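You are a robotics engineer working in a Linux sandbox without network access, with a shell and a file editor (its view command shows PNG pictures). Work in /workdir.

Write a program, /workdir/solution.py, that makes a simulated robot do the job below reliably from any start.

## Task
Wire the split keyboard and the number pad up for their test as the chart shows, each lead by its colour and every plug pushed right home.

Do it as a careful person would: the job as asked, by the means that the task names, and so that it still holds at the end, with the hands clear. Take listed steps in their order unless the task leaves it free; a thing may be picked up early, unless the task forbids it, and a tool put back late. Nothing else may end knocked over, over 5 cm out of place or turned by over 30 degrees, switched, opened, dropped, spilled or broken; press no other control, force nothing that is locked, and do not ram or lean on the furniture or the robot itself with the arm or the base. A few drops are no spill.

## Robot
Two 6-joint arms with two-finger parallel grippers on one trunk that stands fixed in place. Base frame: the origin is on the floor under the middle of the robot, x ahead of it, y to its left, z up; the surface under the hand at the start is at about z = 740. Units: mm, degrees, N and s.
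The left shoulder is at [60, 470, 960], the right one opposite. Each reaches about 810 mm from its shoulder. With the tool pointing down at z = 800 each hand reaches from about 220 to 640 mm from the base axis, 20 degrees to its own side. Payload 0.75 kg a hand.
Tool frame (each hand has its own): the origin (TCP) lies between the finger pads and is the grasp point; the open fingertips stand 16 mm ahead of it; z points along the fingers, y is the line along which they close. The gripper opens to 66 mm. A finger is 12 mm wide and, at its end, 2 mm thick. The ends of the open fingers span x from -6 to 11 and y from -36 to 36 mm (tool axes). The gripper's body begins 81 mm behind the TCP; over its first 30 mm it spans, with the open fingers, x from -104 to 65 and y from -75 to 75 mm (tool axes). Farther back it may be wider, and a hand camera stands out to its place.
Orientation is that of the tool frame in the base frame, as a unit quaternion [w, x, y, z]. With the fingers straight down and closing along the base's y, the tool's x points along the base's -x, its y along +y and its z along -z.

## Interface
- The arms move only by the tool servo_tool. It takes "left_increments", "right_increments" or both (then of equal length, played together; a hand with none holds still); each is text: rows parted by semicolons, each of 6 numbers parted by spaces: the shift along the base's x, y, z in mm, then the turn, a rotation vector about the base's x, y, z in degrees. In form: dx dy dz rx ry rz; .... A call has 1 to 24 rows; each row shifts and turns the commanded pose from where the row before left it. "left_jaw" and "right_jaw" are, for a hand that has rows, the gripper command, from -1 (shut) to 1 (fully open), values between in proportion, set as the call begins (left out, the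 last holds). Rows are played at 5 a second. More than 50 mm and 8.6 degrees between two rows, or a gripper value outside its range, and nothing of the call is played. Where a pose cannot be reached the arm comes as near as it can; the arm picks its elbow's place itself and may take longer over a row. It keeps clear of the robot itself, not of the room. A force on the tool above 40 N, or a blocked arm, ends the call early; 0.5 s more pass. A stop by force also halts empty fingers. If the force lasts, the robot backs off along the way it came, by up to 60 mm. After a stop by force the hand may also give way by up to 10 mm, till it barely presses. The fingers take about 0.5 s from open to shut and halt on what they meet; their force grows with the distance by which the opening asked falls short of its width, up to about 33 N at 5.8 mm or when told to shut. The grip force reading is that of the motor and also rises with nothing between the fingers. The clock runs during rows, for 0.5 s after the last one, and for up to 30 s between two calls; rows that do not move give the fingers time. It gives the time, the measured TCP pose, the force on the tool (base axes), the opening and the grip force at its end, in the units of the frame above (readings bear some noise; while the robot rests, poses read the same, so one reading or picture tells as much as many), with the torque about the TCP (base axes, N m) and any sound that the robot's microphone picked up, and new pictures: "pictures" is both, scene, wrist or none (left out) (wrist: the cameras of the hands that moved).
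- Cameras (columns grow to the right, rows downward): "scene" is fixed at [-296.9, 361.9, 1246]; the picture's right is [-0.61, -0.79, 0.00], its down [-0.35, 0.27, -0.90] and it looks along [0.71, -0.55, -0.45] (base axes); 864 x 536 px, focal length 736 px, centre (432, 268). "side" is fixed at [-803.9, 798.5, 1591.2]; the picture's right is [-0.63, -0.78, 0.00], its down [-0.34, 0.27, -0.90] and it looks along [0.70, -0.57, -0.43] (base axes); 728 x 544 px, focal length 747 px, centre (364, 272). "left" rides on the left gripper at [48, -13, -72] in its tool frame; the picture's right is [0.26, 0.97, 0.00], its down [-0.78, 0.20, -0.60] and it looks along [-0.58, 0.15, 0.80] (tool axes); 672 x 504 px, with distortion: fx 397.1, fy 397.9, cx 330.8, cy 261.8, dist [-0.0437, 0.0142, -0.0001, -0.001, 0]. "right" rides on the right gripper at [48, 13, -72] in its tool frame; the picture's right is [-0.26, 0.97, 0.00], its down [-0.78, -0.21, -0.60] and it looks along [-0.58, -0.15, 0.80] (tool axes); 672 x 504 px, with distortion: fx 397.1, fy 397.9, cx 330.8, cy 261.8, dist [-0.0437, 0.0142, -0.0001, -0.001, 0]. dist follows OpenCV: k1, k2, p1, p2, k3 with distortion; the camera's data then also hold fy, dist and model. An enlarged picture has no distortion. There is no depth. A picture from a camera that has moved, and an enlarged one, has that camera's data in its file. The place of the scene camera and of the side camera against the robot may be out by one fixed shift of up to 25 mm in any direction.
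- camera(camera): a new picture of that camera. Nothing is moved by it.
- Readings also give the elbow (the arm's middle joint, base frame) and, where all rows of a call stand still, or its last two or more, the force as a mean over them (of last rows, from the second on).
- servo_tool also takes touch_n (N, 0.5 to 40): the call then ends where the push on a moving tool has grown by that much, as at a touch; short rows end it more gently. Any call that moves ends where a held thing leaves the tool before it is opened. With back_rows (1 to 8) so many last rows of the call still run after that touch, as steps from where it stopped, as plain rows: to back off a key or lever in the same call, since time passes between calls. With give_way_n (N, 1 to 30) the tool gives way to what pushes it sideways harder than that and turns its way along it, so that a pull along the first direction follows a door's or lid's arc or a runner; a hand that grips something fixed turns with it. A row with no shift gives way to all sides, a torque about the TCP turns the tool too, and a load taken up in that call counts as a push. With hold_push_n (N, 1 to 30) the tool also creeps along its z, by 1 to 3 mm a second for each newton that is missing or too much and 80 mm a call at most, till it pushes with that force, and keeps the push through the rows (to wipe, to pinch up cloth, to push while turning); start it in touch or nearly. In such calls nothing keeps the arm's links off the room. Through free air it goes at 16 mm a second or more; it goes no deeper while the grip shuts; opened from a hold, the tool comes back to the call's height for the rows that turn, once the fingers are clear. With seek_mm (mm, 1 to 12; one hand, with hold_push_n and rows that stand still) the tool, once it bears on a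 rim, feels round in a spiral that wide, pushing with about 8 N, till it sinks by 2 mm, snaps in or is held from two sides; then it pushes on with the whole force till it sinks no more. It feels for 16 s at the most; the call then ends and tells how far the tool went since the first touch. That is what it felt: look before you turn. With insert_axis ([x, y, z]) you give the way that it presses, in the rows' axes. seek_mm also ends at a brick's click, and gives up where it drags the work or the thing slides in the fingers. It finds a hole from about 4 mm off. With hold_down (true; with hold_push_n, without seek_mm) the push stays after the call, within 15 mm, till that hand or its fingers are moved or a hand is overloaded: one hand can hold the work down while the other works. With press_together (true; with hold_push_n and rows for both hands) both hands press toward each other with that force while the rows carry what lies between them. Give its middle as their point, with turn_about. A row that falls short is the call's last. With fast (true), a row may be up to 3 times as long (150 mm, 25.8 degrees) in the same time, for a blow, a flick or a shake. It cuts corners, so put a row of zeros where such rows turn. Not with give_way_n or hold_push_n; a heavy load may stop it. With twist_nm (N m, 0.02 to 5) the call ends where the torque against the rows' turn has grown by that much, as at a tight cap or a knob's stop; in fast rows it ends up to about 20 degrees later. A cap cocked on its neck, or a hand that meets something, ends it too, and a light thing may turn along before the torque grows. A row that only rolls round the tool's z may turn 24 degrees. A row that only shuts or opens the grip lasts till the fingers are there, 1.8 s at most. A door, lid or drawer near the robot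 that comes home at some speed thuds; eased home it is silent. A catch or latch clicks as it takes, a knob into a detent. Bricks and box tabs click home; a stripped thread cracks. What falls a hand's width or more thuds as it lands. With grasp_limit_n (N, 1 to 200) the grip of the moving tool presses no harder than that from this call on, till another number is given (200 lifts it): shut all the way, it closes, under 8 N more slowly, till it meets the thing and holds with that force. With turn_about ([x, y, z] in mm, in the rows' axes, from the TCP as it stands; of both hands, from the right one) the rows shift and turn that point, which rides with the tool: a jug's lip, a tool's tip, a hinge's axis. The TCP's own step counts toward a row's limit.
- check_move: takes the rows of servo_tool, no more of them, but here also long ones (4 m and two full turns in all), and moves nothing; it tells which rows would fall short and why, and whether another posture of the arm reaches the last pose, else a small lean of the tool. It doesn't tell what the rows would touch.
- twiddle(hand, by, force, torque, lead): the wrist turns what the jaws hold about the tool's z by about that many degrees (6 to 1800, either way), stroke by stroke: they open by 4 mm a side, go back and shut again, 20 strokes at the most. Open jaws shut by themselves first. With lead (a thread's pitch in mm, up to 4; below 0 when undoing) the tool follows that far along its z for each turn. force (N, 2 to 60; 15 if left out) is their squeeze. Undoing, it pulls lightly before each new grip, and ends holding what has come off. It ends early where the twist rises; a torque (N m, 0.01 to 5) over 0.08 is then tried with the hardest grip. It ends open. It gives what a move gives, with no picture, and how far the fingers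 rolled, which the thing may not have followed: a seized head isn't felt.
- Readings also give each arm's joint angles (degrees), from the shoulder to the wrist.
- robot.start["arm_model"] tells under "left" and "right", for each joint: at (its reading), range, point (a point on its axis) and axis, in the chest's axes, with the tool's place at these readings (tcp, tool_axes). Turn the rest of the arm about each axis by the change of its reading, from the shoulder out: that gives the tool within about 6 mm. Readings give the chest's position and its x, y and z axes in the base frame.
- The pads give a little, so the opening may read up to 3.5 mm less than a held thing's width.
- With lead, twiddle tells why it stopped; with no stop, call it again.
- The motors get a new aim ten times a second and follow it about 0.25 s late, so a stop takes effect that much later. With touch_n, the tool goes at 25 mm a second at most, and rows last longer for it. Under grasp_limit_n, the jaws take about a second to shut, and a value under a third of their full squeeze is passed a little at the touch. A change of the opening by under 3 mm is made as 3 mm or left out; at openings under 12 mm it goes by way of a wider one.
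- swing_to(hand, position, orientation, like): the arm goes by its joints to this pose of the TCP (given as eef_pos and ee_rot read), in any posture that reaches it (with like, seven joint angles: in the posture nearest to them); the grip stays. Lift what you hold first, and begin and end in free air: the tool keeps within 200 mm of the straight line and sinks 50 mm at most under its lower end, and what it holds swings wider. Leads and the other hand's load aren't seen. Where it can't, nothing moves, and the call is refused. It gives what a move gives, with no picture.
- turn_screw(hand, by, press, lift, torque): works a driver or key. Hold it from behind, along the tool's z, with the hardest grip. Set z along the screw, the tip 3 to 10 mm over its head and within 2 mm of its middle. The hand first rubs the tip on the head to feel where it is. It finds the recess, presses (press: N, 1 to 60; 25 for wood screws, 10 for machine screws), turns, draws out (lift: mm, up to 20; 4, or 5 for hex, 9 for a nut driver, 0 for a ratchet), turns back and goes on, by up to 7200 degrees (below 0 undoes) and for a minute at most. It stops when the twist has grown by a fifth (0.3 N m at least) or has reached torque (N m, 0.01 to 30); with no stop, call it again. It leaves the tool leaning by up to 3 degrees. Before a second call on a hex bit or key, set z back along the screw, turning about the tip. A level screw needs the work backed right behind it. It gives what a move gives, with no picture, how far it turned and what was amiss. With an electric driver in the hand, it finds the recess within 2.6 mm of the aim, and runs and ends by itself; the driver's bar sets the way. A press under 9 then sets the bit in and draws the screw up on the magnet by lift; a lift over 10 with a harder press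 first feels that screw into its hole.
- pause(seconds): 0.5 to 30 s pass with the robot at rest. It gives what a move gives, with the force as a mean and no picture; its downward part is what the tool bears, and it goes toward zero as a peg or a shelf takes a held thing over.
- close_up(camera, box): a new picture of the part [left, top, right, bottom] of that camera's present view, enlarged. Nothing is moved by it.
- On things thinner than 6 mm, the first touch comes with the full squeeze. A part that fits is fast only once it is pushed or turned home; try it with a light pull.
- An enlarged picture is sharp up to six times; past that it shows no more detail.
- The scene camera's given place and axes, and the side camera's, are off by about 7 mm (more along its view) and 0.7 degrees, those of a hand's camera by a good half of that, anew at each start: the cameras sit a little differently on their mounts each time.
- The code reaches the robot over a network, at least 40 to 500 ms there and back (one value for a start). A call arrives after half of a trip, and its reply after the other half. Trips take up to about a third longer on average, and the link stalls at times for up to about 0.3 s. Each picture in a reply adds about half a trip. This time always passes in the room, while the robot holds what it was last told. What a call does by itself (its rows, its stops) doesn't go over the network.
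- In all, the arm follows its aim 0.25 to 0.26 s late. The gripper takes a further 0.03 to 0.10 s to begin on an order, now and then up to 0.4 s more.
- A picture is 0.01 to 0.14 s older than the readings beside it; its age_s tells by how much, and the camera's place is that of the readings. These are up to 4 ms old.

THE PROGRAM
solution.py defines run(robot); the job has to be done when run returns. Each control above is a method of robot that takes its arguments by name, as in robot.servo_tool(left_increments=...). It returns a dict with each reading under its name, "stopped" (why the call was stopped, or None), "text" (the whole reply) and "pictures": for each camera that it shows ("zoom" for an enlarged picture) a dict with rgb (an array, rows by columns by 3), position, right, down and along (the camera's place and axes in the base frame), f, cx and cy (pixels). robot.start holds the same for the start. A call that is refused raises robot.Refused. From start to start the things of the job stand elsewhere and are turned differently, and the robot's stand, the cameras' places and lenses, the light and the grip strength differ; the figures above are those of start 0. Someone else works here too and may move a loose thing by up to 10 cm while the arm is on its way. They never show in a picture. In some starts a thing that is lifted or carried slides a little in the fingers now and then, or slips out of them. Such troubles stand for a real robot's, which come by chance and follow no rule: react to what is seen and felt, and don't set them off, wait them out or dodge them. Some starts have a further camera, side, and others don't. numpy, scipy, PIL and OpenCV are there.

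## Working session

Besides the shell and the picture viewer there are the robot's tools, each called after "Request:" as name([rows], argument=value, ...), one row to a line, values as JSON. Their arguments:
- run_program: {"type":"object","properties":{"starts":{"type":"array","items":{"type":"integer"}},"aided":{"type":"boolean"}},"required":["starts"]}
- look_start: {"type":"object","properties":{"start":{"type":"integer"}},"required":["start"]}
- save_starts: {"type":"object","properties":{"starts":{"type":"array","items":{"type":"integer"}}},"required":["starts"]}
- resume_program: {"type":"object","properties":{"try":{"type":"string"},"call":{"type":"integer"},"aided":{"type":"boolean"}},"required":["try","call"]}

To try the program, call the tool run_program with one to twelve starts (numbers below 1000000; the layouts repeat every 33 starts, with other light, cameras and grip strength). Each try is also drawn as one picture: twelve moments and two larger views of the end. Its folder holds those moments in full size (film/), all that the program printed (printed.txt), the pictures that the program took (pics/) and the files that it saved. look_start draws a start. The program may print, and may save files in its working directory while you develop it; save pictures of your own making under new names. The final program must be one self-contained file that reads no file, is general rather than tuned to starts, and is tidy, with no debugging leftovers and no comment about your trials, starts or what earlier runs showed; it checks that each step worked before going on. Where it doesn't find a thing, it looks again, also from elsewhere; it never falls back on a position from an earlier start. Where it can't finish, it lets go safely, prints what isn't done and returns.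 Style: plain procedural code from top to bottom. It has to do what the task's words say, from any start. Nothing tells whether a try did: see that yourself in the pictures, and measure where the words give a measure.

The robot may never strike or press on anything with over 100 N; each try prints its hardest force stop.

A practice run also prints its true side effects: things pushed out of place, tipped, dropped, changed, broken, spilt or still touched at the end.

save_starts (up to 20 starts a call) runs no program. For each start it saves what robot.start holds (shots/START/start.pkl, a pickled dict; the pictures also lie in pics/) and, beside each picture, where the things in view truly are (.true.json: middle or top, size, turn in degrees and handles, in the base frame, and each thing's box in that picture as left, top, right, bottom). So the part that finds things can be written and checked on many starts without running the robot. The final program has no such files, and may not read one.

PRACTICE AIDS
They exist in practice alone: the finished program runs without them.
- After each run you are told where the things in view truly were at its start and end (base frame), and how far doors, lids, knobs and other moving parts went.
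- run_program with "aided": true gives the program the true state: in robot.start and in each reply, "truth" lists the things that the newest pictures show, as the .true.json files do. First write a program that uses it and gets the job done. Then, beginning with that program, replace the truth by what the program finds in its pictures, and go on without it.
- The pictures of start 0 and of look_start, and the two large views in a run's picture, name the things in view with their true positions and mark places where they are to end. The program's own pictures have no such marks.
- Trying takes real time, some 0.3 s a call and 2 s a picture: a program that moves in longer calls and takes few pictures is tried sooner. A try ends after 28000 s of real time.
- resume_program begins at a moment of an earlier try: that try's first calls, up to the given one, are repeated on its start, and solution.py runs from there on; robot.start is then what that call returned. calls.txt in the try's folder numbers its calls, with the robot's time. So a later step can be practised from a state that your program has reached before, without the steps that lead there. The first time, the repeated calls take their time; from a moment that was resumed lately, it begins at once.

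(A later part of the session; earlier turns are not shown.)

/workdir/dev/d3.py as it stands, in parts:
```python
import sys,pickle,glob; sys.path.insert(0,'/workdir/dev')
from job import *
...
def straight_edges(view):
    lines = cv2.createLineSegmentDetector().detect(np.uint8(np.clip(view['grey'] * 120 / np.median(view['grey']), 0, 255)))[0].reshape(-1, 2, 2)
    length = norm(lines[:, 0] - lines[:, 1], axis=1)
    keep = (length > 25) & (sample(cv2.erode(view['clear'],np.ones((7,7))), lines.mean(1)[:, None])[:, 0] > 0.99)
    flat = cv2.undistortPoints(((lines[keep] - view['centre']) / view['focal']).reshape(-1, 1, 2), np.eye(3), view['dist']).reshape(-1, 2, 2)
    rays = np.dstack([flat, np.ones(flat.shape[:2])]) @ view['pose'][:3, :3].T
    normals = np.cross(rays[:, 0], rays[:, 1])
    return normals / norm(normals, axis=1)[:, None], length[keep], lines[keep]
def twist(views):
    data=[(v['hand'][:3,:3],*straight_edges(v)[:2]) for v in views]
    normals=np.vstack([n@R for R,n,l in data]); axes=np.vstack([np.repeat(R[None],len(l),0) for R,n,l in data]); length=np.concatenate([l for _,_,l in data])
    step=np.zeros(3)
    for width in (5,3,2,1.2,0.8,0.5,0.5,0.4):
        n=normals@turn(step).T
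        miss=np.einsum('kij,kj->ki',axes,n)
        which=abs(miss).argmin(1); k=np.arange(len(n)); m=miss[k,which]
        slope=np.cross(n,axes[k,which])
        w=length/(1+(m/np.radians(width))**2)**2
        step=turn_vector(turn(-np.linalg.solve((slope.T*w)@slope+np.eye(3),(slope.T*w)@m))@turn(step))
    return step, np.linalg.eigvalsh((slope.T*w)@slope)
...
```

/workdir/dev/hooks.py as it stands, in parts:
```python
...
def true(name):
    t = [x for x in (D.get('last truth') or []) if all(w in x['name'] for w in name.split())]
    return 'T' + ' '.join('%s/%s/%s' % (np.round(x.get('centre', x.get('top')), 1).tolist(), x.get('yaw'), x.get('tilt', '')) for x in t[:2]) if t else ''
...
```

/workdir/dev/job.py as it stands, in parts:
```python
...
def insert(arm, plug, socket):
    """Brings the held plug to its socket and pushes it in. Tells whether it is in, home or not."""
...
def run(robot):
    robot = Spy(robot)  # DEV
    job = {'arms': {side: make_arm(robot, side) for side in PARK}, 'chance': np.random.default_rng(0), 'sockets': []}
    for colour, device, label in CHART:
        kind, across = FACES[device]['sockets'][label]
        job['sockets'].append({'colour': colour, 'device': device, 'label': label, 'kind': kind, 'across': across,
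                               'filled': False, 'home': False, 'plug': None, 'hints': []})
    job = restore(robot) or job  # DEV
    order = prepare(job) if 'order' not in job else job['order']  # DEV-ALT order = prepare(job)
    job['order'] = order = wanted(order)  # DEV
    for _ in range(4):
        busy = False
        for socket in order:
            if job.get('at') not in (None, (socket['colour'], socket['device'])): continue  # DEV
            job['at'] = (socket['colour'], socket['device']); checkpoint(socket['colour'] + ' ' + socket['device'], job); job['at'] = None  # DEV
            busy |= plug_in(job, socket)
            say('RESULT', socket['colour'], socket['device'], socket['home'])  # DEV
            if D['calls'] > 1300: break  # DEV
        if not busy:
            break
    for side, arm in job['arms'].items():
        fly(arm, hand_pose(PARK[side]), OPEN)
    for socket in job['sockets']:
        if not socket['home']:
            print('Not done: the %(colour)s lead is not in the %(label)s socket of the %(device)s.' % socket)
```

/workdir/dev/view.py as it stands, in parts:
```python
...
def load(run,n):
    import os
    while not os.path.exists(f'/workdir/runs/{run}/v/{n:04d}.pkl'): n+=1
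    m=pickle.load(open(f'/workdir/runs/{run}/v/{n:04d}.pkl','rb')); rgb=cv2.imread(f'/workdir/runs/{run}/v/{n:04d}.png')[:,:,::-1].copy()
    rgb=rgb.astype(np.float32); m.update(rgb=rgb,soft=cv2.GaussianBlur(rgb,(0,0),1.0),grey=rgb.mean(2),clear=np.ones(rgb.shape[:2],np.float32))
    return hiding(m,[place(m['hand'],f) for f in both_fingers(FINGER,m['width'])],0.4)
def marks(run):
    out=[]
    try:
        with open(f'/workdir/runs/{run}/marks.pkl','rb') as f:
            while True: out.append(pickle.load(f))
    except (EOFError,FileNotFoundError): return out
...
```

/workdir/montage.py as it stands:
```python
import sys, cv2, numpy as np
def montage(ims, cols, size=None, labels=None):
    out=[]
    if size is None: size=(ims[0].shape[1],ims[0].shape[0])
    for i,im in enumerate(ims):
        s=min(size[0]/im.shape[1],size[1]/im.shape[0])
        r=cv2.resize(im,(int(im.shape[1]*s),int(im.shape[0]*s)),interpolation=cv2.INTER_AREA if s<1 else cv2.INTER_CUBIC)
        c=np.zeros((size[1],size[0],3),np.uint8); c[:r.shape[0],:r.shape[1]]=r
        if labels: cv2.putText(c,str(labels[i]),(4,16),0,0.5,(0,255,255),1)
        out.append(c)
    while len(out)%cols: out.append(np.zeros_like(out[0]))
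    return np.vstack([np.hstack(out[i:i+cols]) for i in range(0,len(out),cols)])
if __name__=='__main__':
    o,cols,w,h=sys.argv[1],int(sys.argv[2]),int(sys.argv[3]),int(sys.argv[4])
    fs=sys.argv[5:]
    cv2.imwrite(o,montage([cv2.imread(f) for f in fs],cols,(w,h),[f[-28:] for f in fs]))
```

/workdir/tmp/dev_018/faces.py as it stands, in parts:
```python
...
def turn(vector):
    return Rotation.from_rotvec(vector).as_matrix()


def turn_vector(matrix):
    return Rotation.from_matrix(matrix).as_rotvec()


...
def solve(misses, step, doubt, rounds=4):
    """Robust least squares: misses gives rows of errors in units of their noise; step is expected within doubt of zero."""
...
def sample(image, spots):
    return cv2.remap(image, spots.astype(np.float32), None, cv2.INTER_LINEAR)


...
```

```bash
cd /workdir; cp -r dev tmp/dev_019; cat > dev/build.py <<'E'
"""Concatenates the modules into one self-contained file."""
import re, sys
out = []
for name in 'faces plugs fingers motion devices table job'.split():
    for line in open(f'/workdir/dev/{name}.py').read().split('\n'):
        if '# DEV-ALT' in line:
            line = re.match(' *', line).group() + line.split('# DEV-ALT')[1].strip()
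        elif line.endswith('# DEV'):
            continue
        out.append(line)
text = '\n'.join(out)
text = re.sub(r'\n+(# -{20,})', r'\n\n\n\1', text)
text = re.sub(r'\n{4,}', '\n\n\n', text).rstrip('\n') + '\n'
open(sys.argv[1] if len(sys.argv) > 1 else '/workdir/tmp/built.py', 'w').write(text)
print(len(text.split('\n')), 'lines')
E
python dev/build.py; python -m pyflakes tmp/built.py 2>&1 | head; ls runs | tail -30 | tr '\n' ' '
cat > dev/d4.py <<'E'
import sys,pickle,glob; sys.path.insert(0,'/workdir/dev')
from job import *
from view import load,marks
from d3 import straight_edges, twist
def pooled(data, at, step=None):
    normals=np.vstack([n@R for p,R,n,l in data]); axes=np.vstack([np.repeat(R[None],len(l),0) for p,R,n,l in data])
    length=np.concatenate([l*np.exp(-norm(p-at)/150) for p,R,n,l in data])
    step=np.zeros(3)
    for width in (5,3,2,1.2,0.8,0.5,0.5,0.4):
        n=normals@turn(step).T
        miss=np.einsum('kij,kj->ki',axes,n)
        which=abs(miss).argmin(1); k=np.arange(len(n)); m=miss[k,which]
        slope=np.cross(n,axes[k,which])
        w=length/(1+(m/np.radians(width))**2)**2
        step=turn_vector(turn(-np.linalg.solve((slope.T*w)@slope+np.eye(3),(slope.T*w)@m+step))@turn(step))
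    return step
for run in sys.argv[1:]:
    run=run.replace('_','_start'); print(run)
    last={}
    for n,tag,d in marks(run):
        if tag=='face' and n<110: last[n]=d
    per={'left':[],'right':[]}
    for n,d in last.items():
        v=load(run,n)
        if v['width']<60 or v['focal'][0]>500: continue
        s,e=twist([v]); R=v['hand'][:3,:3]; per[v['side']].append((v['hand'][:3,3],R,*straight_edges(v)[:2]))
        ref=turn_vector(R.T@d['pose'][:3,:3].T@R)
        print('  ',n,v['side'][0],np.int32(v['hand'][:3,3]),'pool',np.degrees(pooled(per[v['side']],v['hand'][:3,3])).round(1),'one',np.degrees(s).round(1),int(e[0]),'face',np.degrees(ref).round(1))
E
python dev/d4.py 019_0 019_4 019_9 019_30
```

```text
1384 lines
python3.13: No module named pyflakes
010_start19 011_start26 012_start26 013_start0 013_start19 013_start26 014_start19 015_start0 015_start19 015_start2 015_start26 016_start30 017_start34 017_start37 017_start38 017_start42 017_start49 017_start57 017_start63 017_start65 018_start0 018_start19 018_start30 018_start4 019_start0 019_start16 019_start19 019_start30 019_start4 019_start9 019_start0
   14 l [396 179 852] pool [ 0.7  2.1 -3.8] one [ 0.7  2.1 -3.8] 123 face [-0.1  2.9 -4.2]
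   23 l [390 133 854] pool [ 0.7  1.5 -2.1] one [ 0.7  1.6 -2. ] 163 face [ 1.1  3.1 -1.9]
   28 l [408  25 856] pool [ 0.8  1.5 -1.8] one [ 0.8  1.6 -1.8] 57 face [ 0.5  1.9 -1.9]
   36 l [412  57 862] pool [ 0.8  1.5 -1.7] one [ 0.8  1.9 -1.5] 83 face [ 1.1  1.6 -1.6]
   42 r [407 -15 843] pool [-0.3  0.2 -4.7] one [-0.5 -2.  -4.9] 3 face [ 0.3  0.3 -4.2]
   47 r [ 407 -103  861] pool [-0.9 -4.2 -5. ] one [-1.  -9.  -4.9] 44 face [-0.5  0.5 -5.9]
   57 r [ 409 -110  863] pool [-0.8 -2.3 -4.7] one [-0.4  1.8 -3.8] 42 face [-6.5 -3.5 -6. ]
   62 r [ 412 -206  861] pool [-0.2  1.2 -4.4] one [-0.1  1.2 -4.3] 39 face [ 0.4  1.  -4.3]
   65 r [ 408 -252  861] pool [-0.3  0.9 -4.4] one [-0.2  0.8 -4.4] 94 face [ 0.3  0.7 -4.3]
   68 r [ 409 -302  862] pool [-0.   0.7 -4.3] one [ 0.1  0.6 -4.1] 176 face [-0.2  0.8 -4.2]
   71 r [ 409 -348  861] pool [-0.1  0.7 -4.3] one [-0.3  0.7 -4.3] 123 face [-0.2  0.5 -4.1]
   74 r [ 410 -445  860] pool [-0.3  0.5 -4.3] one [-0.4  0.4 -4.2] 197 face [-0.2  0.1 -4.1]
   77 r [ 408 -548  857] pool [-0.5  0.4 -4.2] one [-0.5  0.1 -4.1] 95 face [-0.4 -0.1 -4.1]
019_start4
   14 l [447 174 849] pool [-3.4 -1.1  2.3] one [-3.5 -1.2  2.4] 63 face [-1.1 -0.6  5.6]
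   24 l [456 122 857] pool [-3.4 -0.4  1.1] one [-3.5 -0.5  1. ] 131 face [-3.1 -0.5  0.8]
   29 l [459  27 859] pool [-2.1 -1.5  1.6] one [-2.4 -4.5  1.1] 66 face [-1.5 -1.7  3.2]
   38 l [461  49 859] pool [-2.3 -1.2  1.4] one [-2.3 -1.1  1.3] 105 face [-2.7 -1.4  1.6]
   44 r [448 -18 839] pool [-0.8  0.2  0.6] one [-0.8  0.3  0.6] 84 face [-0.5 -0.9  1. ]
   49 r [ 457 -101  859] pool [-0.9  0.3  0.5] one [-1.1  0.4  0.5] 44 face [-0.9  0.   0.5]
   57 r [ 461 -113  860] pool [-1.   0.3  0.5] one [-1.1  0.2  0.5] 35 face [-7.7  3.2  0.6]
   59 r [ 391 -111  904] pool [-1.   0.5  0.5] one [-1.1  0.7  0.3] 143 face [-0.8 -0.1  0.4]
   61 r [ 462 -113  861] pool [-1.   0.4  0.5] one [-1.3 -0.8  0.4] 23 face [-8.2  3.2  0.6]
   63 r [419 -60 881] pool [-0.9  0.2  0.5] one [-0.7 -0.5  0.5] 46 face [-0.7 -0.4  0.2]
   65 r [ 465 -116  860] pool [-1.1  0.2  0.5] one [-1.3 -0.3  0.4] 30 face [-7.9  3.4  0.8]
   67 r [ 472 -101  841] pool [-1.   0.3  0.5] one [-1.   0.1  0.6] 49 face [-1.1  0.1  0.6]
   69 r [ 462 -205  863] pool [-0.9  0.3  0.6] one [-0.7 -0.5  0.7] 13 face [-0.5 -0.1  0.7]
   72 r [ 461 -254  861] pool [-0.9  0.1  0.6] one [-0.7 -0.3  0.8] 95 face [-0.8 -0.1  0.7]
   75 r [ 461 -301  861] pool [-0.9 -0.2  0.7] one [-0.7 -0.3  0.8] 245 face [-0.9 -0.3  0.8]
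   78 r [ 461 -351  860] pool [-0.8 -0.3  0.7] one [-0.8 -0.4  0.9] 116 face [-0.9 -0.5  0.9]
   81 r [ 461 -445  861] pool [-0.7 -0.5  0.8] one [-0.7 -0.7  0.9] 233 face [-0.5 -0.7  1.2]
   84 r [ 461 -547  859] pool [-0.6 -0.6  0.9] one [-0.4 -0.8  1. ] 87 face [-0.4 -1.   1.1]
019_start9
   20 l [498 222 852] pool [-2.8 -1.3  2.5] one [-2.8 -1.3  2.5] 102 face [-2.5 -0.1  2.5]
   22 l [482 232 853] pool [-2.6 -1.3  2.6] one [-2.5 -1.5  2.6] 40 face [-2.5 -0.2  2.6]
   32 l [486 199 853] pool [-3.2 -1.7  2.4] one [-4.4 -2.2  0.7] 38 face [-5.1 -2.2  0.4]
   37 l [512  74 859] pool [-1.6 -1.2  3.5] one [-1.3 -4.2  3.6] 93 face [-1.4 -2.9  3.7]
   47 l [512 119 857] pool [-2.  -1.8  3.1] one [-2.4 -3.1  2.7] 126 face [-3.  -2.7  2.4]
   52 l [501  45 858] pool [-1.8 -3.2  2.9] one [-1.7 -4.6  2.7] 33 face [-4.  -4.   1.6]
   58 r [491 -50 846] pool [-0.1 -0.8 -1.7] one [-0.1 -0.8 -1.7] 39 face [-0.7 -0.  -1.7]
   70 r [513 -65 859] pool [-0.2 -0.2 -1.1] one [-0.4  0.  -1. ] 45 face [-0.2 -0.1 -0.8]
   75 r [ 513 -155  863] pool [-0.3  0.1 -1.2] one [-0.6  1.  -1.3] 63 face [ 0.   0.1 -1.1]
   78 r [ 511 -208  864] pool [-0.3  0.2 -1.2] one [-0.4  0.3 -1.2] 105 face [-0.1  0.1 -1.2]
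   81 r [ 509 -254  863] pool [-0.3  0.1 -1.2] one [-0.2  0.1 -1.2] 200 face [-0.3  0.3 -1.2]
   84 r [ 509 -302  860] pool [-0.3  0.2 -1.2] one [-0.2  0.2 -1.3] 125 face [-0.3  0.1 -1.2]
   87 r [ 507 -394  865] pool [-0.2  0.2 -1.2] one [-0.2  0.2 -1.3] 171 face [-0.1 -0.  -1.2]
   90 r [ 512 -502  859] pool [-0.2  0.3 -1.3] one [-0.2  0.5 -1.3] 105 face [-0.1  0.2 -1.2]
019_start30
   26 l [338 228 854] pool [ 0.3 -0.   2.2] one [ 0.3 -0.   2.2] 233 face [-0.1  0.8  2.1]
   35 l [340 198 852] pool [0.5 0.2 1.8] one [0.1 0.1 1.2] 91 face [-0.6  0.9  0.7]
   40 l [353  77 855] pool [-0.1 -0.   1. ] one [-0.1 -9.9  1. ] 71 face [-5.  -3.9 -4. ]
   52 l [360 128 865] pool [-0.3 -0.2  1. ] one [-0.4 -0.5  0.9] 101 face [-0.9 -0.9  0.7]
   57 l [357  44 855] pool [-0.3 -0.2  0.9] one [-0.4 -0.1  0.7] 45 face [ 3.9 -1.6  3.4]
   63 r [344 -50 854] pool [ 1.6 -1.9 -3.9] one [ 1.7 -2.1 -3.9] 26 face [ 1.5 -1.4 -3.9]
   71 r [358 -67 857] pool [ 1.7 -1.8 -4. ] one [ 1.8 -1.7 -4. ] 56 face [ 1.5 -1.4 -3.8]
   76 r [ 355 -155  863] pool [ 1.5 -1.  -4.2] one [ 1.5 -0.7 -4.4] 95 face [ 1.6 -0.9 -4.4]
   79 r [ 355 -204  859] pool [ 1.7 -0.6 -4.3] one [ 1.7 -0.6 -4.4] 128 face [ 1.5 -0.5 -4.5]
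   82 r [ 355 -252  860] pool [ 1.6 -0.4 -4.5] one [ 1.5 -0.2 -4.6] 214 face [ 1.3 -0.1 -4.7]
   85 r [ 356 -299  860] pool [ 1.5 -0.2 -4.6] one [ 1.5 -0.  -4.7] 122 face [ 1.4 -0.2 -4.7]
   88 r [ 353 -393  861] pool [ 1.4  0.3 -4.7] one [ 1.3  0.7 -4.8] 164 face [ 1.4  0.5 -4.8]
   91 r [ 351 -495  856] pool [ 1.   1.1 -4.8] one [ 0.9  1.7 -4.8] 97 face [ 0.9  1.3 -4.7]
```

```bash
cd /workdir; cat > dev/d5.py <<'E'
import sys,pickle,glob; sys.path.insert(0,'/workdir/dev')
from job import *
from view import load,marks
from d3 import straight_edges, twist
from montage import montage
ims=[];lab=[]
for run,n in (('019_start0',47),('019_start30',40),('019_start9',37),('019_start9',52)):
    v=load(run,n); nrm,l,lines=straight_edges(v); s,e=twist([v]); R=v['hand'][:3,:3]
    miss=(nrm@R@turn(s).T)@R.T
    im=np.clip(v['rgb'][:,:,::-1]*1.4,0,255).astype(np.uint8).copy()
    for m,ln in zip(miss,lines):
        k=abs(m).argmin(); c=[(0,0,255),(0,255,0),(255,0,0)][k] if abs(m[k])<np.radians(0.8) else (0,255,255)
        cv2.line(im,tuple(np.int32(ln[0])),tuple(np.int32(ln[1])),c,2)
    ims.append(im[::-1,::-1]); lab.append(run+' %d'%n)
cv2.imwrite('/workdir/tmp/m.png',montage(ims,2,(600,450),lab))
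E
python dev/d5.py
```

```text
(no output)
```

View /workdir/tmp/m.png

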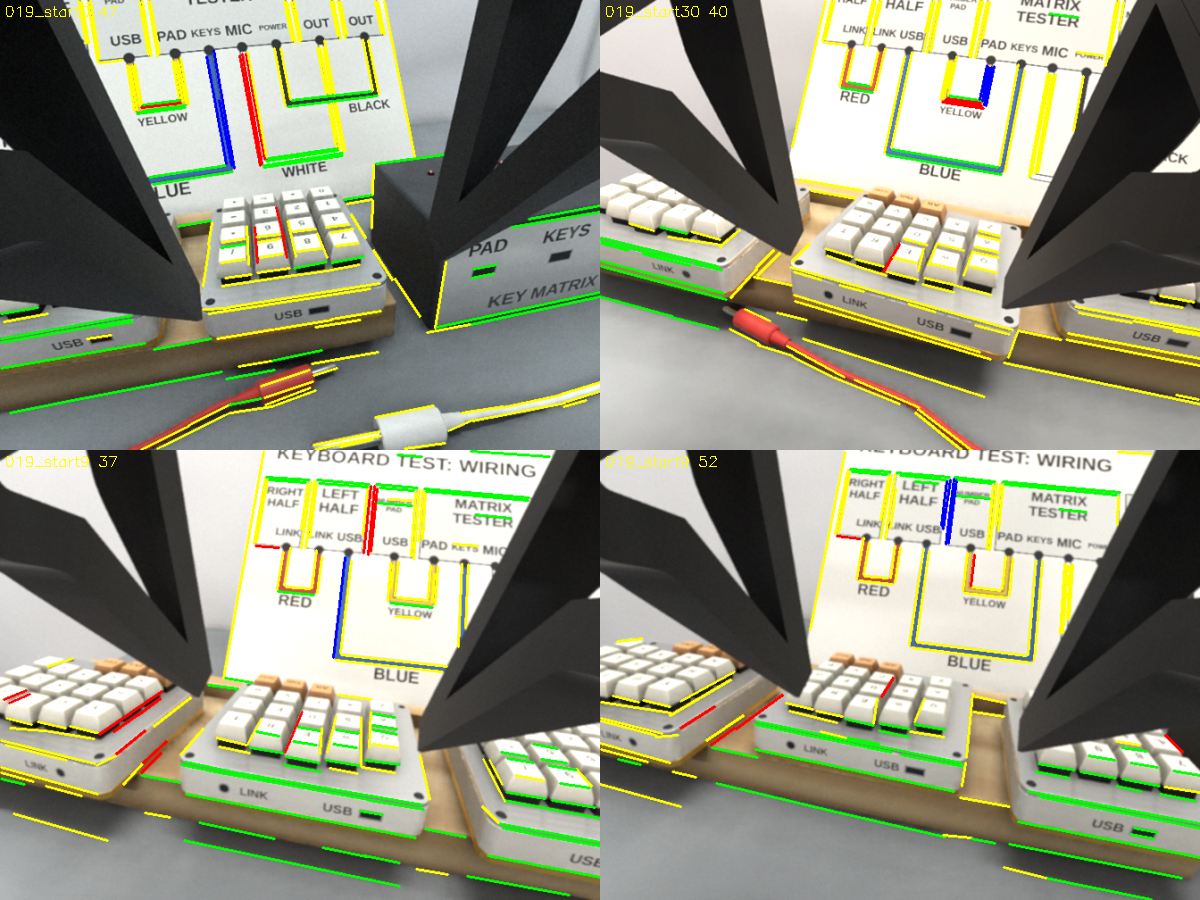

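```bash
cd /workdir; cat > dev/d6.py <<'E'
import sys,pickle,glob; sys.path.insert(0,'/workdir/dev')
from job import *
from view import load,marks
from d3 import straight_edges, twist
for run in sys.argv[1:]:
    run=run.replace('_','_start')
    last={}
    for n,tag,d in marks(run):
        if tag=='face' and n<110 and len(d['centres'])==15: last[n]=d
    N=[];L=[]
    for n,d in last.items():
        v=load(run,n)
        if v['width']<60 or v['focal'][0]>500: continue
        nrm,l,lines=straight_edges(v)
        N.append(nrm@d['pose'][:3,:3]);L.append(l)
    N=np.vstack(N);L=np.concatenate(L)
    keep=abs(N).min(1)>np.radians(1.5); N=N[keep];L=L[keep]
    best=max((( (L*np.exp(-0.5*((N@(turn([0,0,np.radians(y)])@[np.sin(np.radians(a)),0,np.cos(np.radians(a))]))/np.radians(0.4))**2)).sum(),a,y) for a in np.arange(5,60,0.25) for y in np.arange(-10,10,0.5)))
    print(run,best,L.sum())
E
python dev/d6.py 019_0 019_4 019_9 019_30 019_16 019_19 017_34 017_37 017_38 017_42 017_49 017_57 017_63 017_65; python - <<'E'
import json,glob
f=sorted(glob.glob('/workdir/shots/*/pics/*scene.true.json'))[0]; d=json.load(open(f)); print([ (x['name'],x.get('yaw'),x.get('tilt')) for x in (d if isinstance(d,list) else d.get('things',d)) if 'plug' not in x['name']])
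E
```

```text
019_start0 (np.float64(3061.8097845302), np.float64(30.25), np.float64(4.0)) 7512.213
019_start4 (np.float64(1880.8017220093384), np.float64(30.75), np.float64(2.5)) 7809.754
019_start9 (np.float64(3456.59393517286), np.float64(30.5), np.float64(3.5)) 4029.6973
019_start30 (np.float64(3197.971765758775), np.float64(30.25), np.float64(-3.5)) 5563.5107
019_start16 (np.float64(1785.8454320163964), np.float64(30.0), np.float64(3.5)) 6961.3184
019_start19 (np.float64(1477.0493617317074), np.float64(30.0), np.float64(-2.0)) 6822.316
[('red test lead', None, None), ('blue test lead', None, None), ('yellow test lead', None, None), ('white test lead', None, None), ('black test lead', None, None), ('left keyboard half', 90.0, 0), ('number pad', 88.0, 0)]Traceback (most recent call last):
  File "/workdir/dev/d6.py", line 16, in <module>
    N=np.vstack(N);L=np.concatenate(L)
    return _nx.concatenate(arrs, 0, dtype=dtype, casting=casting)
           ~~~~~~~~~~~~~~~^^^^^^^^^^^^^^^^^^^^^^^^^^^^^^^^^^^^^^^
ValueError: need at least one array to concatenate
```

```bash
cd /workdir; cat > dev/d4.py <<'E'
import sys,pickle,glob; sys.path.insert(0,'/workdir/dev')
from job import *
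from view import load,marks
def edges_of(view, far):
    lines = cv2.createLineSegmentDetector().detect(np.uint8(np.clip(view['grey'] * 120 / np.median(view['grey']), 0, 255)))[0].reshape(-1, 2, 2)
    length = norm(lines[:, 0] - lines[:, 1], axis=1)
    flat = cv2.undistortPoints(((lines - view['centre']) / view['focal']).reshape(-1, 1, 2), np.eye(3), view['dist']).reshape(-1, 2, 2)
    rays = np.dstack([flat, np.ones(flat.shape[:2])]) @ view['pose'][:3, :3].T
    eye=view['pose'][:3,3]; mid=rays.mean(1)
    low = mid[:,0]*(eye[2]-800) < -mid[:,2]*(far-eye[0])
    keep = low & (length > 25) & (sample(cv2.erode(view['clear'],np.ones((7,7))), lines.mean(1)[:, None])[:, 0] > 0.99)
    normals = np.cross(rays[keep, 0], rays[keep, 1])
    return normals / norm(normals, axis=1)[:, None], length[keep]
def pooled(data, at, step=None):
    normals=np.vstack([n@R for p,R,n,l in data]); axes=np.vstack([np.repeat(R[None],len(l),0) for p,R,n,l in data])
    length=np.concatenate([l*np.exp(-norm(p-at)/150) for p,R,n,l in data])
    step=np.zeros(3)
    for width in (5,3,2,1.2,0.8,0.5,0.5,0.4):
        n=normals@turn(step).T
        miss=np.einsum('kij,kj->ki',axes,n)
        which=abs(miss).argmin(1); k=np.arange(len(n)); m=miss[k,which]
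        slope=np.cross(n,axes[k,which])
        w=length/(1+(m/np.radians(width))**2)**2
        step=turn_vector(turn(-np.linalg.solve((slope.T*w)@slope+np.eye(3),(slope.T*w)@m+step))@turn(step))
    return step
for run in sys.argv[1:]:
    run=run.replace('_','_start'); print(run)
    last={}
    for n,tag,d in marks(run):
        if tag=='face' and n<110: last[n]=d
    per={'left':[],'right':[]}; rows=[]
    for n,d in last.items():
        v=load(run,n)
        if v['width']<60 or v['focal'][0]>500: continue
        R=v['hand'][:3,:3]; e=(v['hand'][:3,3],R,*edges_of(v,d['pose'][0,3]+100)); per[v['side']].append(e)
        ref=turn_vector(R.T@d['pose'][:3,:3].T@R)
        rows.append((n,v['side'],e,ref,len(d['centres'])))
    for n,side,e,ref,k in rows:
        if k==15 and side=='right': continue
        if k<8 or True: print('  ',n,side[0],np.int32(e[0]),'pool',np.degrees(pooled(per[side],e[0])).round(1),'one',np.degrees(pooled([e],e[0])).round(1),'face',np.degrees(ref).round(1))
E
python dev/d4.py 019_0 019_4 019_9 019_30 019_16 019_19
```

```text
019_start0
   14 l [396 179 852] pool [ 0.7  1.4 -1.9] one [ 0.9  2.4 -3.8] face [-0.1  2.9 -4.2]
   23 l [390 133 854] pool [ 0.7  1.5 -1.8] one [ 0.8  1.6 -2. ] face [ 1.1  3.1 -1.9]
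   28 l [408  25 856] pool [ 0.9  1.6 -1.7] one [ 0.7  1.6 -1.8] face [ 0.5  1.9 -1.9]
   36 l [412  57 862] pool [ 1.   1.7 -1.7] one [ 1.1  2.1 -1.5] face [ 1.1  1.6 -1.6]
   42 r [407 -15 843] pool [ 0.1  0.8 -4.4] one [ 0.4  1.1 -4.7] face [ 0.3  0.3 -4.2]
   47 r [ 407 -103  861] pool [ 0.   0.8 -4.3] one [-0.3  1.1 -4.8] face [-0.5  0.5 -5.9]
   57 r [ 409 -110  863] pool [ 0.   0.8 -4.3] one [ 0.2  1.8 -3.9] face [-6.5 -3.5 -6. ]
   74 r [ 410 -445  860] pool [-0.4  0.5 -4.2] one [-0.3  0.4 -4.2] face [-0.2  0.1 -4.1]
   77 r [ 408 -548  857] pool [-0.5  0.4 -4.2] one [-0.5  0.  -4.1] face [-0.4 -0.1 -4.1]
019_start4
   14 l [447 174 849] pool [-2.8 -0.3  1.3] one [-4.3 -2.4  3.9] face [-1.1 -0.6  5.6]
   24 l [456 122 857] pool [-2.7 -0.7  1.3] one [-3.3 -0.5  1. ] face [-3.1 -0.5  0.8]
   29 l [459  27 859] pool [-2.5 -1.   1.2] one [ 0.2 -0.2  1.7] face [-1.5 -1.7  3.2]
   38 l [461  49 859] pool [-2.5 -1.   1.2] one [-2.6 -1.2  1.2] face [-2.7 -1.4  1.6]
   44 r [448 -18 839] pool [-0.8  0.1  0.6] one [-1.4  0.6  0.3] face [-0.5 -0.9  1. ]
   49 r [ 457 -101  859] pool [-0.8  0.1  0.6] one [-0.7  0.2  0.6] face [-0.9  0.   0.5]
   57 r [ 461 -113  860] pool [-0.8  0.1  0.6] one [-0.8  0.3  0.6] face [-7.7  3.2  0.6]
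   59 r [ 391 -111  904] pool [-0.8  0.   0.6] one [-0.7  0.8  0.6] face [-0.8 -0.1  0.4]
   61 r [ 462 -113  861] pool [-0.8  0.1  0.6] one [-0.8  0.1  0.6] face [-8.2  3.2  0.6]
   63 r [419 -60 881] pool [-0.8  0.1  0.6] one [-0.5 -0.6  0.6] face [-0.7 -0.4  0.2]
   65 r [ 465 -116  860] pool [-0.8  0.1  0.6] one [-0.9  0.1  0.6] face [-7.9  3.4  0.8]
   67 r [ 472 -101  841] pool [-0.8  0.1  0.6] one [-0.8  0.2  0.6] face [-1.1  0.1  0.6]
   81 r [ 461 -445  861] pool [-0.7 -0.6  0.8] one [-0.7 -0.6  0.9] face [-0.5 -0.7  1.2]
   84 r [ 461 -547  859] pool [-0.6 -0.6  0.9] one [-0.4 -0.8  1. ] face [-0.4 -1.   1.1]
019_start9
   20 l [498 222 852] pool [-2.  -1.1  2.9] one [-2.2 -1.   2.8] face [-2.5 -0.1  2.5]
   22 l [482 232 853] pool [-2.  -1.1  2.9] one [-1.8 -1.   2.8] face [-2.5 -0.2  2.6]
   32 l [486 199 853] pool [-2.1 -1.2  2.9] one [-1.3 -0.4  2.2] face [-5.1 -2.2  0.4]
   37 l [512  74 859] pool [-2.6 -3.   2.7] one [-2.5 -3.4  3.4] face [-1.4 -2.9  3.7]
   47 l [512 119 857] pool [-2.7 -2.9  2.7] one [-2.9 -3.2  2.7] face [-3.  -2.7  2.4]
   52 l [501  45 858] pool [-2.6 -3.   2.7] one [-3.  -2.6  2.2] face [-4.  -4.   1.6]
   58 r [491 -50 846] pool [-0.2  0.1 -1.2] one [-0.4 -0.7 -1.8] face [-0.7 -0.  -1.7]
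   70 r [513 -65 859] pool [-0.2  0.1 -1.2] one [-0.4  0.  -1. ] face [-0.2 -0.1 -0.8]
   87 r [ 507 -394  865] pool [-0.2  0.2 -1.3] one [-0.2  0.2 -1.3] face [-0.1 -0.  -1.2]
   90 r [ 512 -502  859] pool [-0.2  0.3 -1.3] one [-0.2  0.4 -1.3] face [-0.1  0.2 -1.2]
019_start30
   26 l [338 228 854] pool [0.7 0.4 1.4] one [ 0.5 -0.   2.2] face [-0.1  0.8  2.1]
   35 l [340 198 852] pool [0.4 0.3 1.3] one [0.7 0.4 1.5] face [-0.6  0.9  0.7]
   40 l [353  77 855] pool [-0.4 -0.2  0.9] one [-2.1  2.2  0.4] face [-5.  -3.9 -4. ]
   52 l [360 128 865] pool [-0.3 -0.2  1. ] one [-0.6 -0.5  0.9] face [-0.9 -0.9  0.7]
   57 l [357  44 855] pool [-0.4 -0.2  0.9] one [-0.8  0.1  0.7] face [ 3.9 -1.6  3.4]
   63 r [344 -50 854] pool [ 1.6 -0.6 -4.2] one [ 1.1 -1.2 -4.1] face [ 1.5 -1.4 -3.9]
   71 r [358 -67 857] pool [ 1.6 -0.6 -4.3] one [ 1.5 -1.3 -4. ] face [ 1.5 -1.4 -3.8]
   88 r [ 353 -393  861] pool [ 1.3  0.5 -4.7] one [ 1.3  0.7 -4.8] face [ 1.4  0.5 -4.8]
   91 r [ 351 -495  856] pool [ 0.9  1.1 -4.8] one [ 0.8  1.7 -4.8] face [ 0.9  1.3 -4.7]
019_start16
   14 l [395 226 857] pool [ 1.5  0.5 -1.5] one [ 0.8 -0.7 -3.8] face [ 1.8  1.4 -3.3]
   26 l [406 183 858] pool [ 1.9  1.1 -1.3] one [ 1.8 -2.3 -1.3] face [ 2.2  1.4 -1.3]
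   31 l [409  78 859] pool [ 2.2  2.1 -1. ] one [ 3.2  3.2 -0.2] face [ 2.8  3.5 -0.3]
   33 l [384  64 857] pool [ 2.1  2.1 -1. ] one [ 3.   2.5 -0.1] face [ 2.7  3.5 -0.3]
   42 l [392  97 859] pool [ 2.1  1.9 -1.1] one [ 1.8  2.1 -1.5] face [ 2.   3.3 -1.4]
   47 l [384  30 856] pool [ 2.2  2.2 -1. ] one [ 2.2  3.4 -1. ] face [-1.   3.8 -0.5]
   49 l [316  29 896] pool [ 2.1  2.3 -1. ] one [ 1.9  2.9 -1. ] face [-1.7 -0.3 -3.3]
   51 l [400  42 870] pool [ 2.2  2.2 -1. ] one [ 2.1  2.5 -1.1] face [ 2.2  3.5 -1. ]
   57 r [402 -52 848] pool [0.4 1.6 1.2] one [1.5 3.2 1.5] face [1.6 1.4 1.4]
   65 r [410 -59 863] pool [0.4 1.6 1.2] one [0.2 1.1 0.8] face [-5.3 -2.2 -1.5]
   82 r [ 409 -393  865] pool [-0.3  1.6  1.7] one [-0.4  1.5  1.8] face [-0.3  1.2  2. ]
   85 r [ 410 -494  858] pool [-0.7  1.5  1.9] one [-0.9  1.1  2. ] face [-0.8  0.9  2. ]
019_start19
   14 l [394 224 851] pool [-1.1 -1.8  0. ] one [-0.9 -2.2  1.1] face [-0.1 -1.8  1.6]
   26 l [408 180 856] pool [-1.1 -1.8 -0. ] one [-1.2 -2.   0.2] face [-2.9 -3.7 -0.5]
   31 l [408  75 855] pool [-0.9 -1.7 -0.3] one [-1.  -2.1 -0.4] face [-5.  -4.5 -2. ]
   39 l [415 124 862] pool [-1.  -1.8 -0.2] one [-1.3 -1.9 -0.1] face [-1.2 -2.4 -0.1]
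   44 l [406  44 859] pool [-0.9 -1.7 -0.3] one [-0.7 -0.8 -0.4] face [-1.5 -5.4 -0.7]
   50 r [400 -52 845] pool [-1.2  1.4  0.3] one [-1.   1.3  0.1] face [0.1 1.2 0.2]
   60 r [413 -58 860] pool [-1.2  1.4  0.3] one [-1.1  1.5  0.2] face [-1.1  1.5  0.2]
   77 r [ 412 -395  862] pool [-0.9  0.6  0.7] one [-1.   0.4  0.7] face [-0.9  0.2  0.8]
   80 r [ 413 -500  857] pool [-0.9  0.5  0.7] one [-0.8  0.1  0.7] face [-0.7 -0.2  0.8]
```

```bash
cd /workdir; python - <<'E'
import sys,pickle,glob
for run in ('019_start0','019_start9'):
    out=[]
    for f in sorted(glob.glob(f'/workdir/runs/{run}/v/00*.pkl')):
        m=pickle.load(open(f,'rb'))
        if m['width']<10: out.append((m['n'],m['side'][0]))
    print(run,out)
E
grep -E "^socket" runs/019_start0/out.txt | cut -c1-200 | head -4;  grep -E "^socket" runs/019_start9/out.txt | cut -c1-200 | head -4
```

```text
019_start0 [(26, 'l'), (39, 'l'), (45, 'r'), (60, 'r')]
019_start9 [(35, 'l'), (50, 'l'), (55, 'l'), (73, 'r')]
socket right half LINK left 20 [452.61 165.1  776.18   1.65  -3.08  -1.47] 7 w0.2 m0.0 s0.5 s0.2 s0.1 s0.2 T[505.0, 168.0, 785.0]/90.0/1
socket left half LINK left 20 [471.22  22.26 780.61   1.64  -1.62  -1.16] 10 w0.4 w0.2 m0.0 m0.1 s0.4 s0.0 s0.3 T[523.0, 25.0, 786.0]/90.0/0
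socket left half USB right 30 [469.55  28.25 782.51   2.36  -0.3   -3.43] 10 w0.3 w0.2 m0.0 m0.1 s0.4 s0.4 s0.0 T[523.0, 25.0, 786.0]/90.0/0
socket number pad USB right 20 [473.22 -93.   787.13  -4.01   3.53  -7.87] 7 w0.2 m0.0 s0.4 s0.0 s1.4 T[522.0, -107.0, 786.0]/92.0/0
socket right half LINK left 20 [545.19 237.55 779.5   -4.89   2.22  -1.39] 7 w0.1 m0.0 s0.2 s0.2 s0.6 s1.7 T[602.0, 224.0, 785.0]/87.0/1
socket left half LINK left 30 [568.49  85.31 777.97  -3.8    2.65   0.54] 9 w0.3 w0.4 m0.0 m0.0 s0.2 s0.7 s0.4 s0.4 T[621.0, 75.0, 786.0]/89.0/0
socket left half USB left 30 [565.75  85.68 780.38  -4.23   4.04  -0.65] 10 w0.2 w0.1 m0.1 m0.1 s0.4 s0.1 s0.5 s1.6 T[621.0, 75.0, 786.0]/89.0/0
socket number pad USB right 30 [570.79 -56.55 780.08   0.22   0.1   -0.84] 7 w0.0 m0.0 s0.2 s0.4 s0.2 s1.0 T[623.0, -56.0, 786.0]/90.0/0
```

```bash
cd /workdir; python dev/view.py 019_0:26,45,60 019_9:35,55,73 3 480
```

```text
(no output)
```

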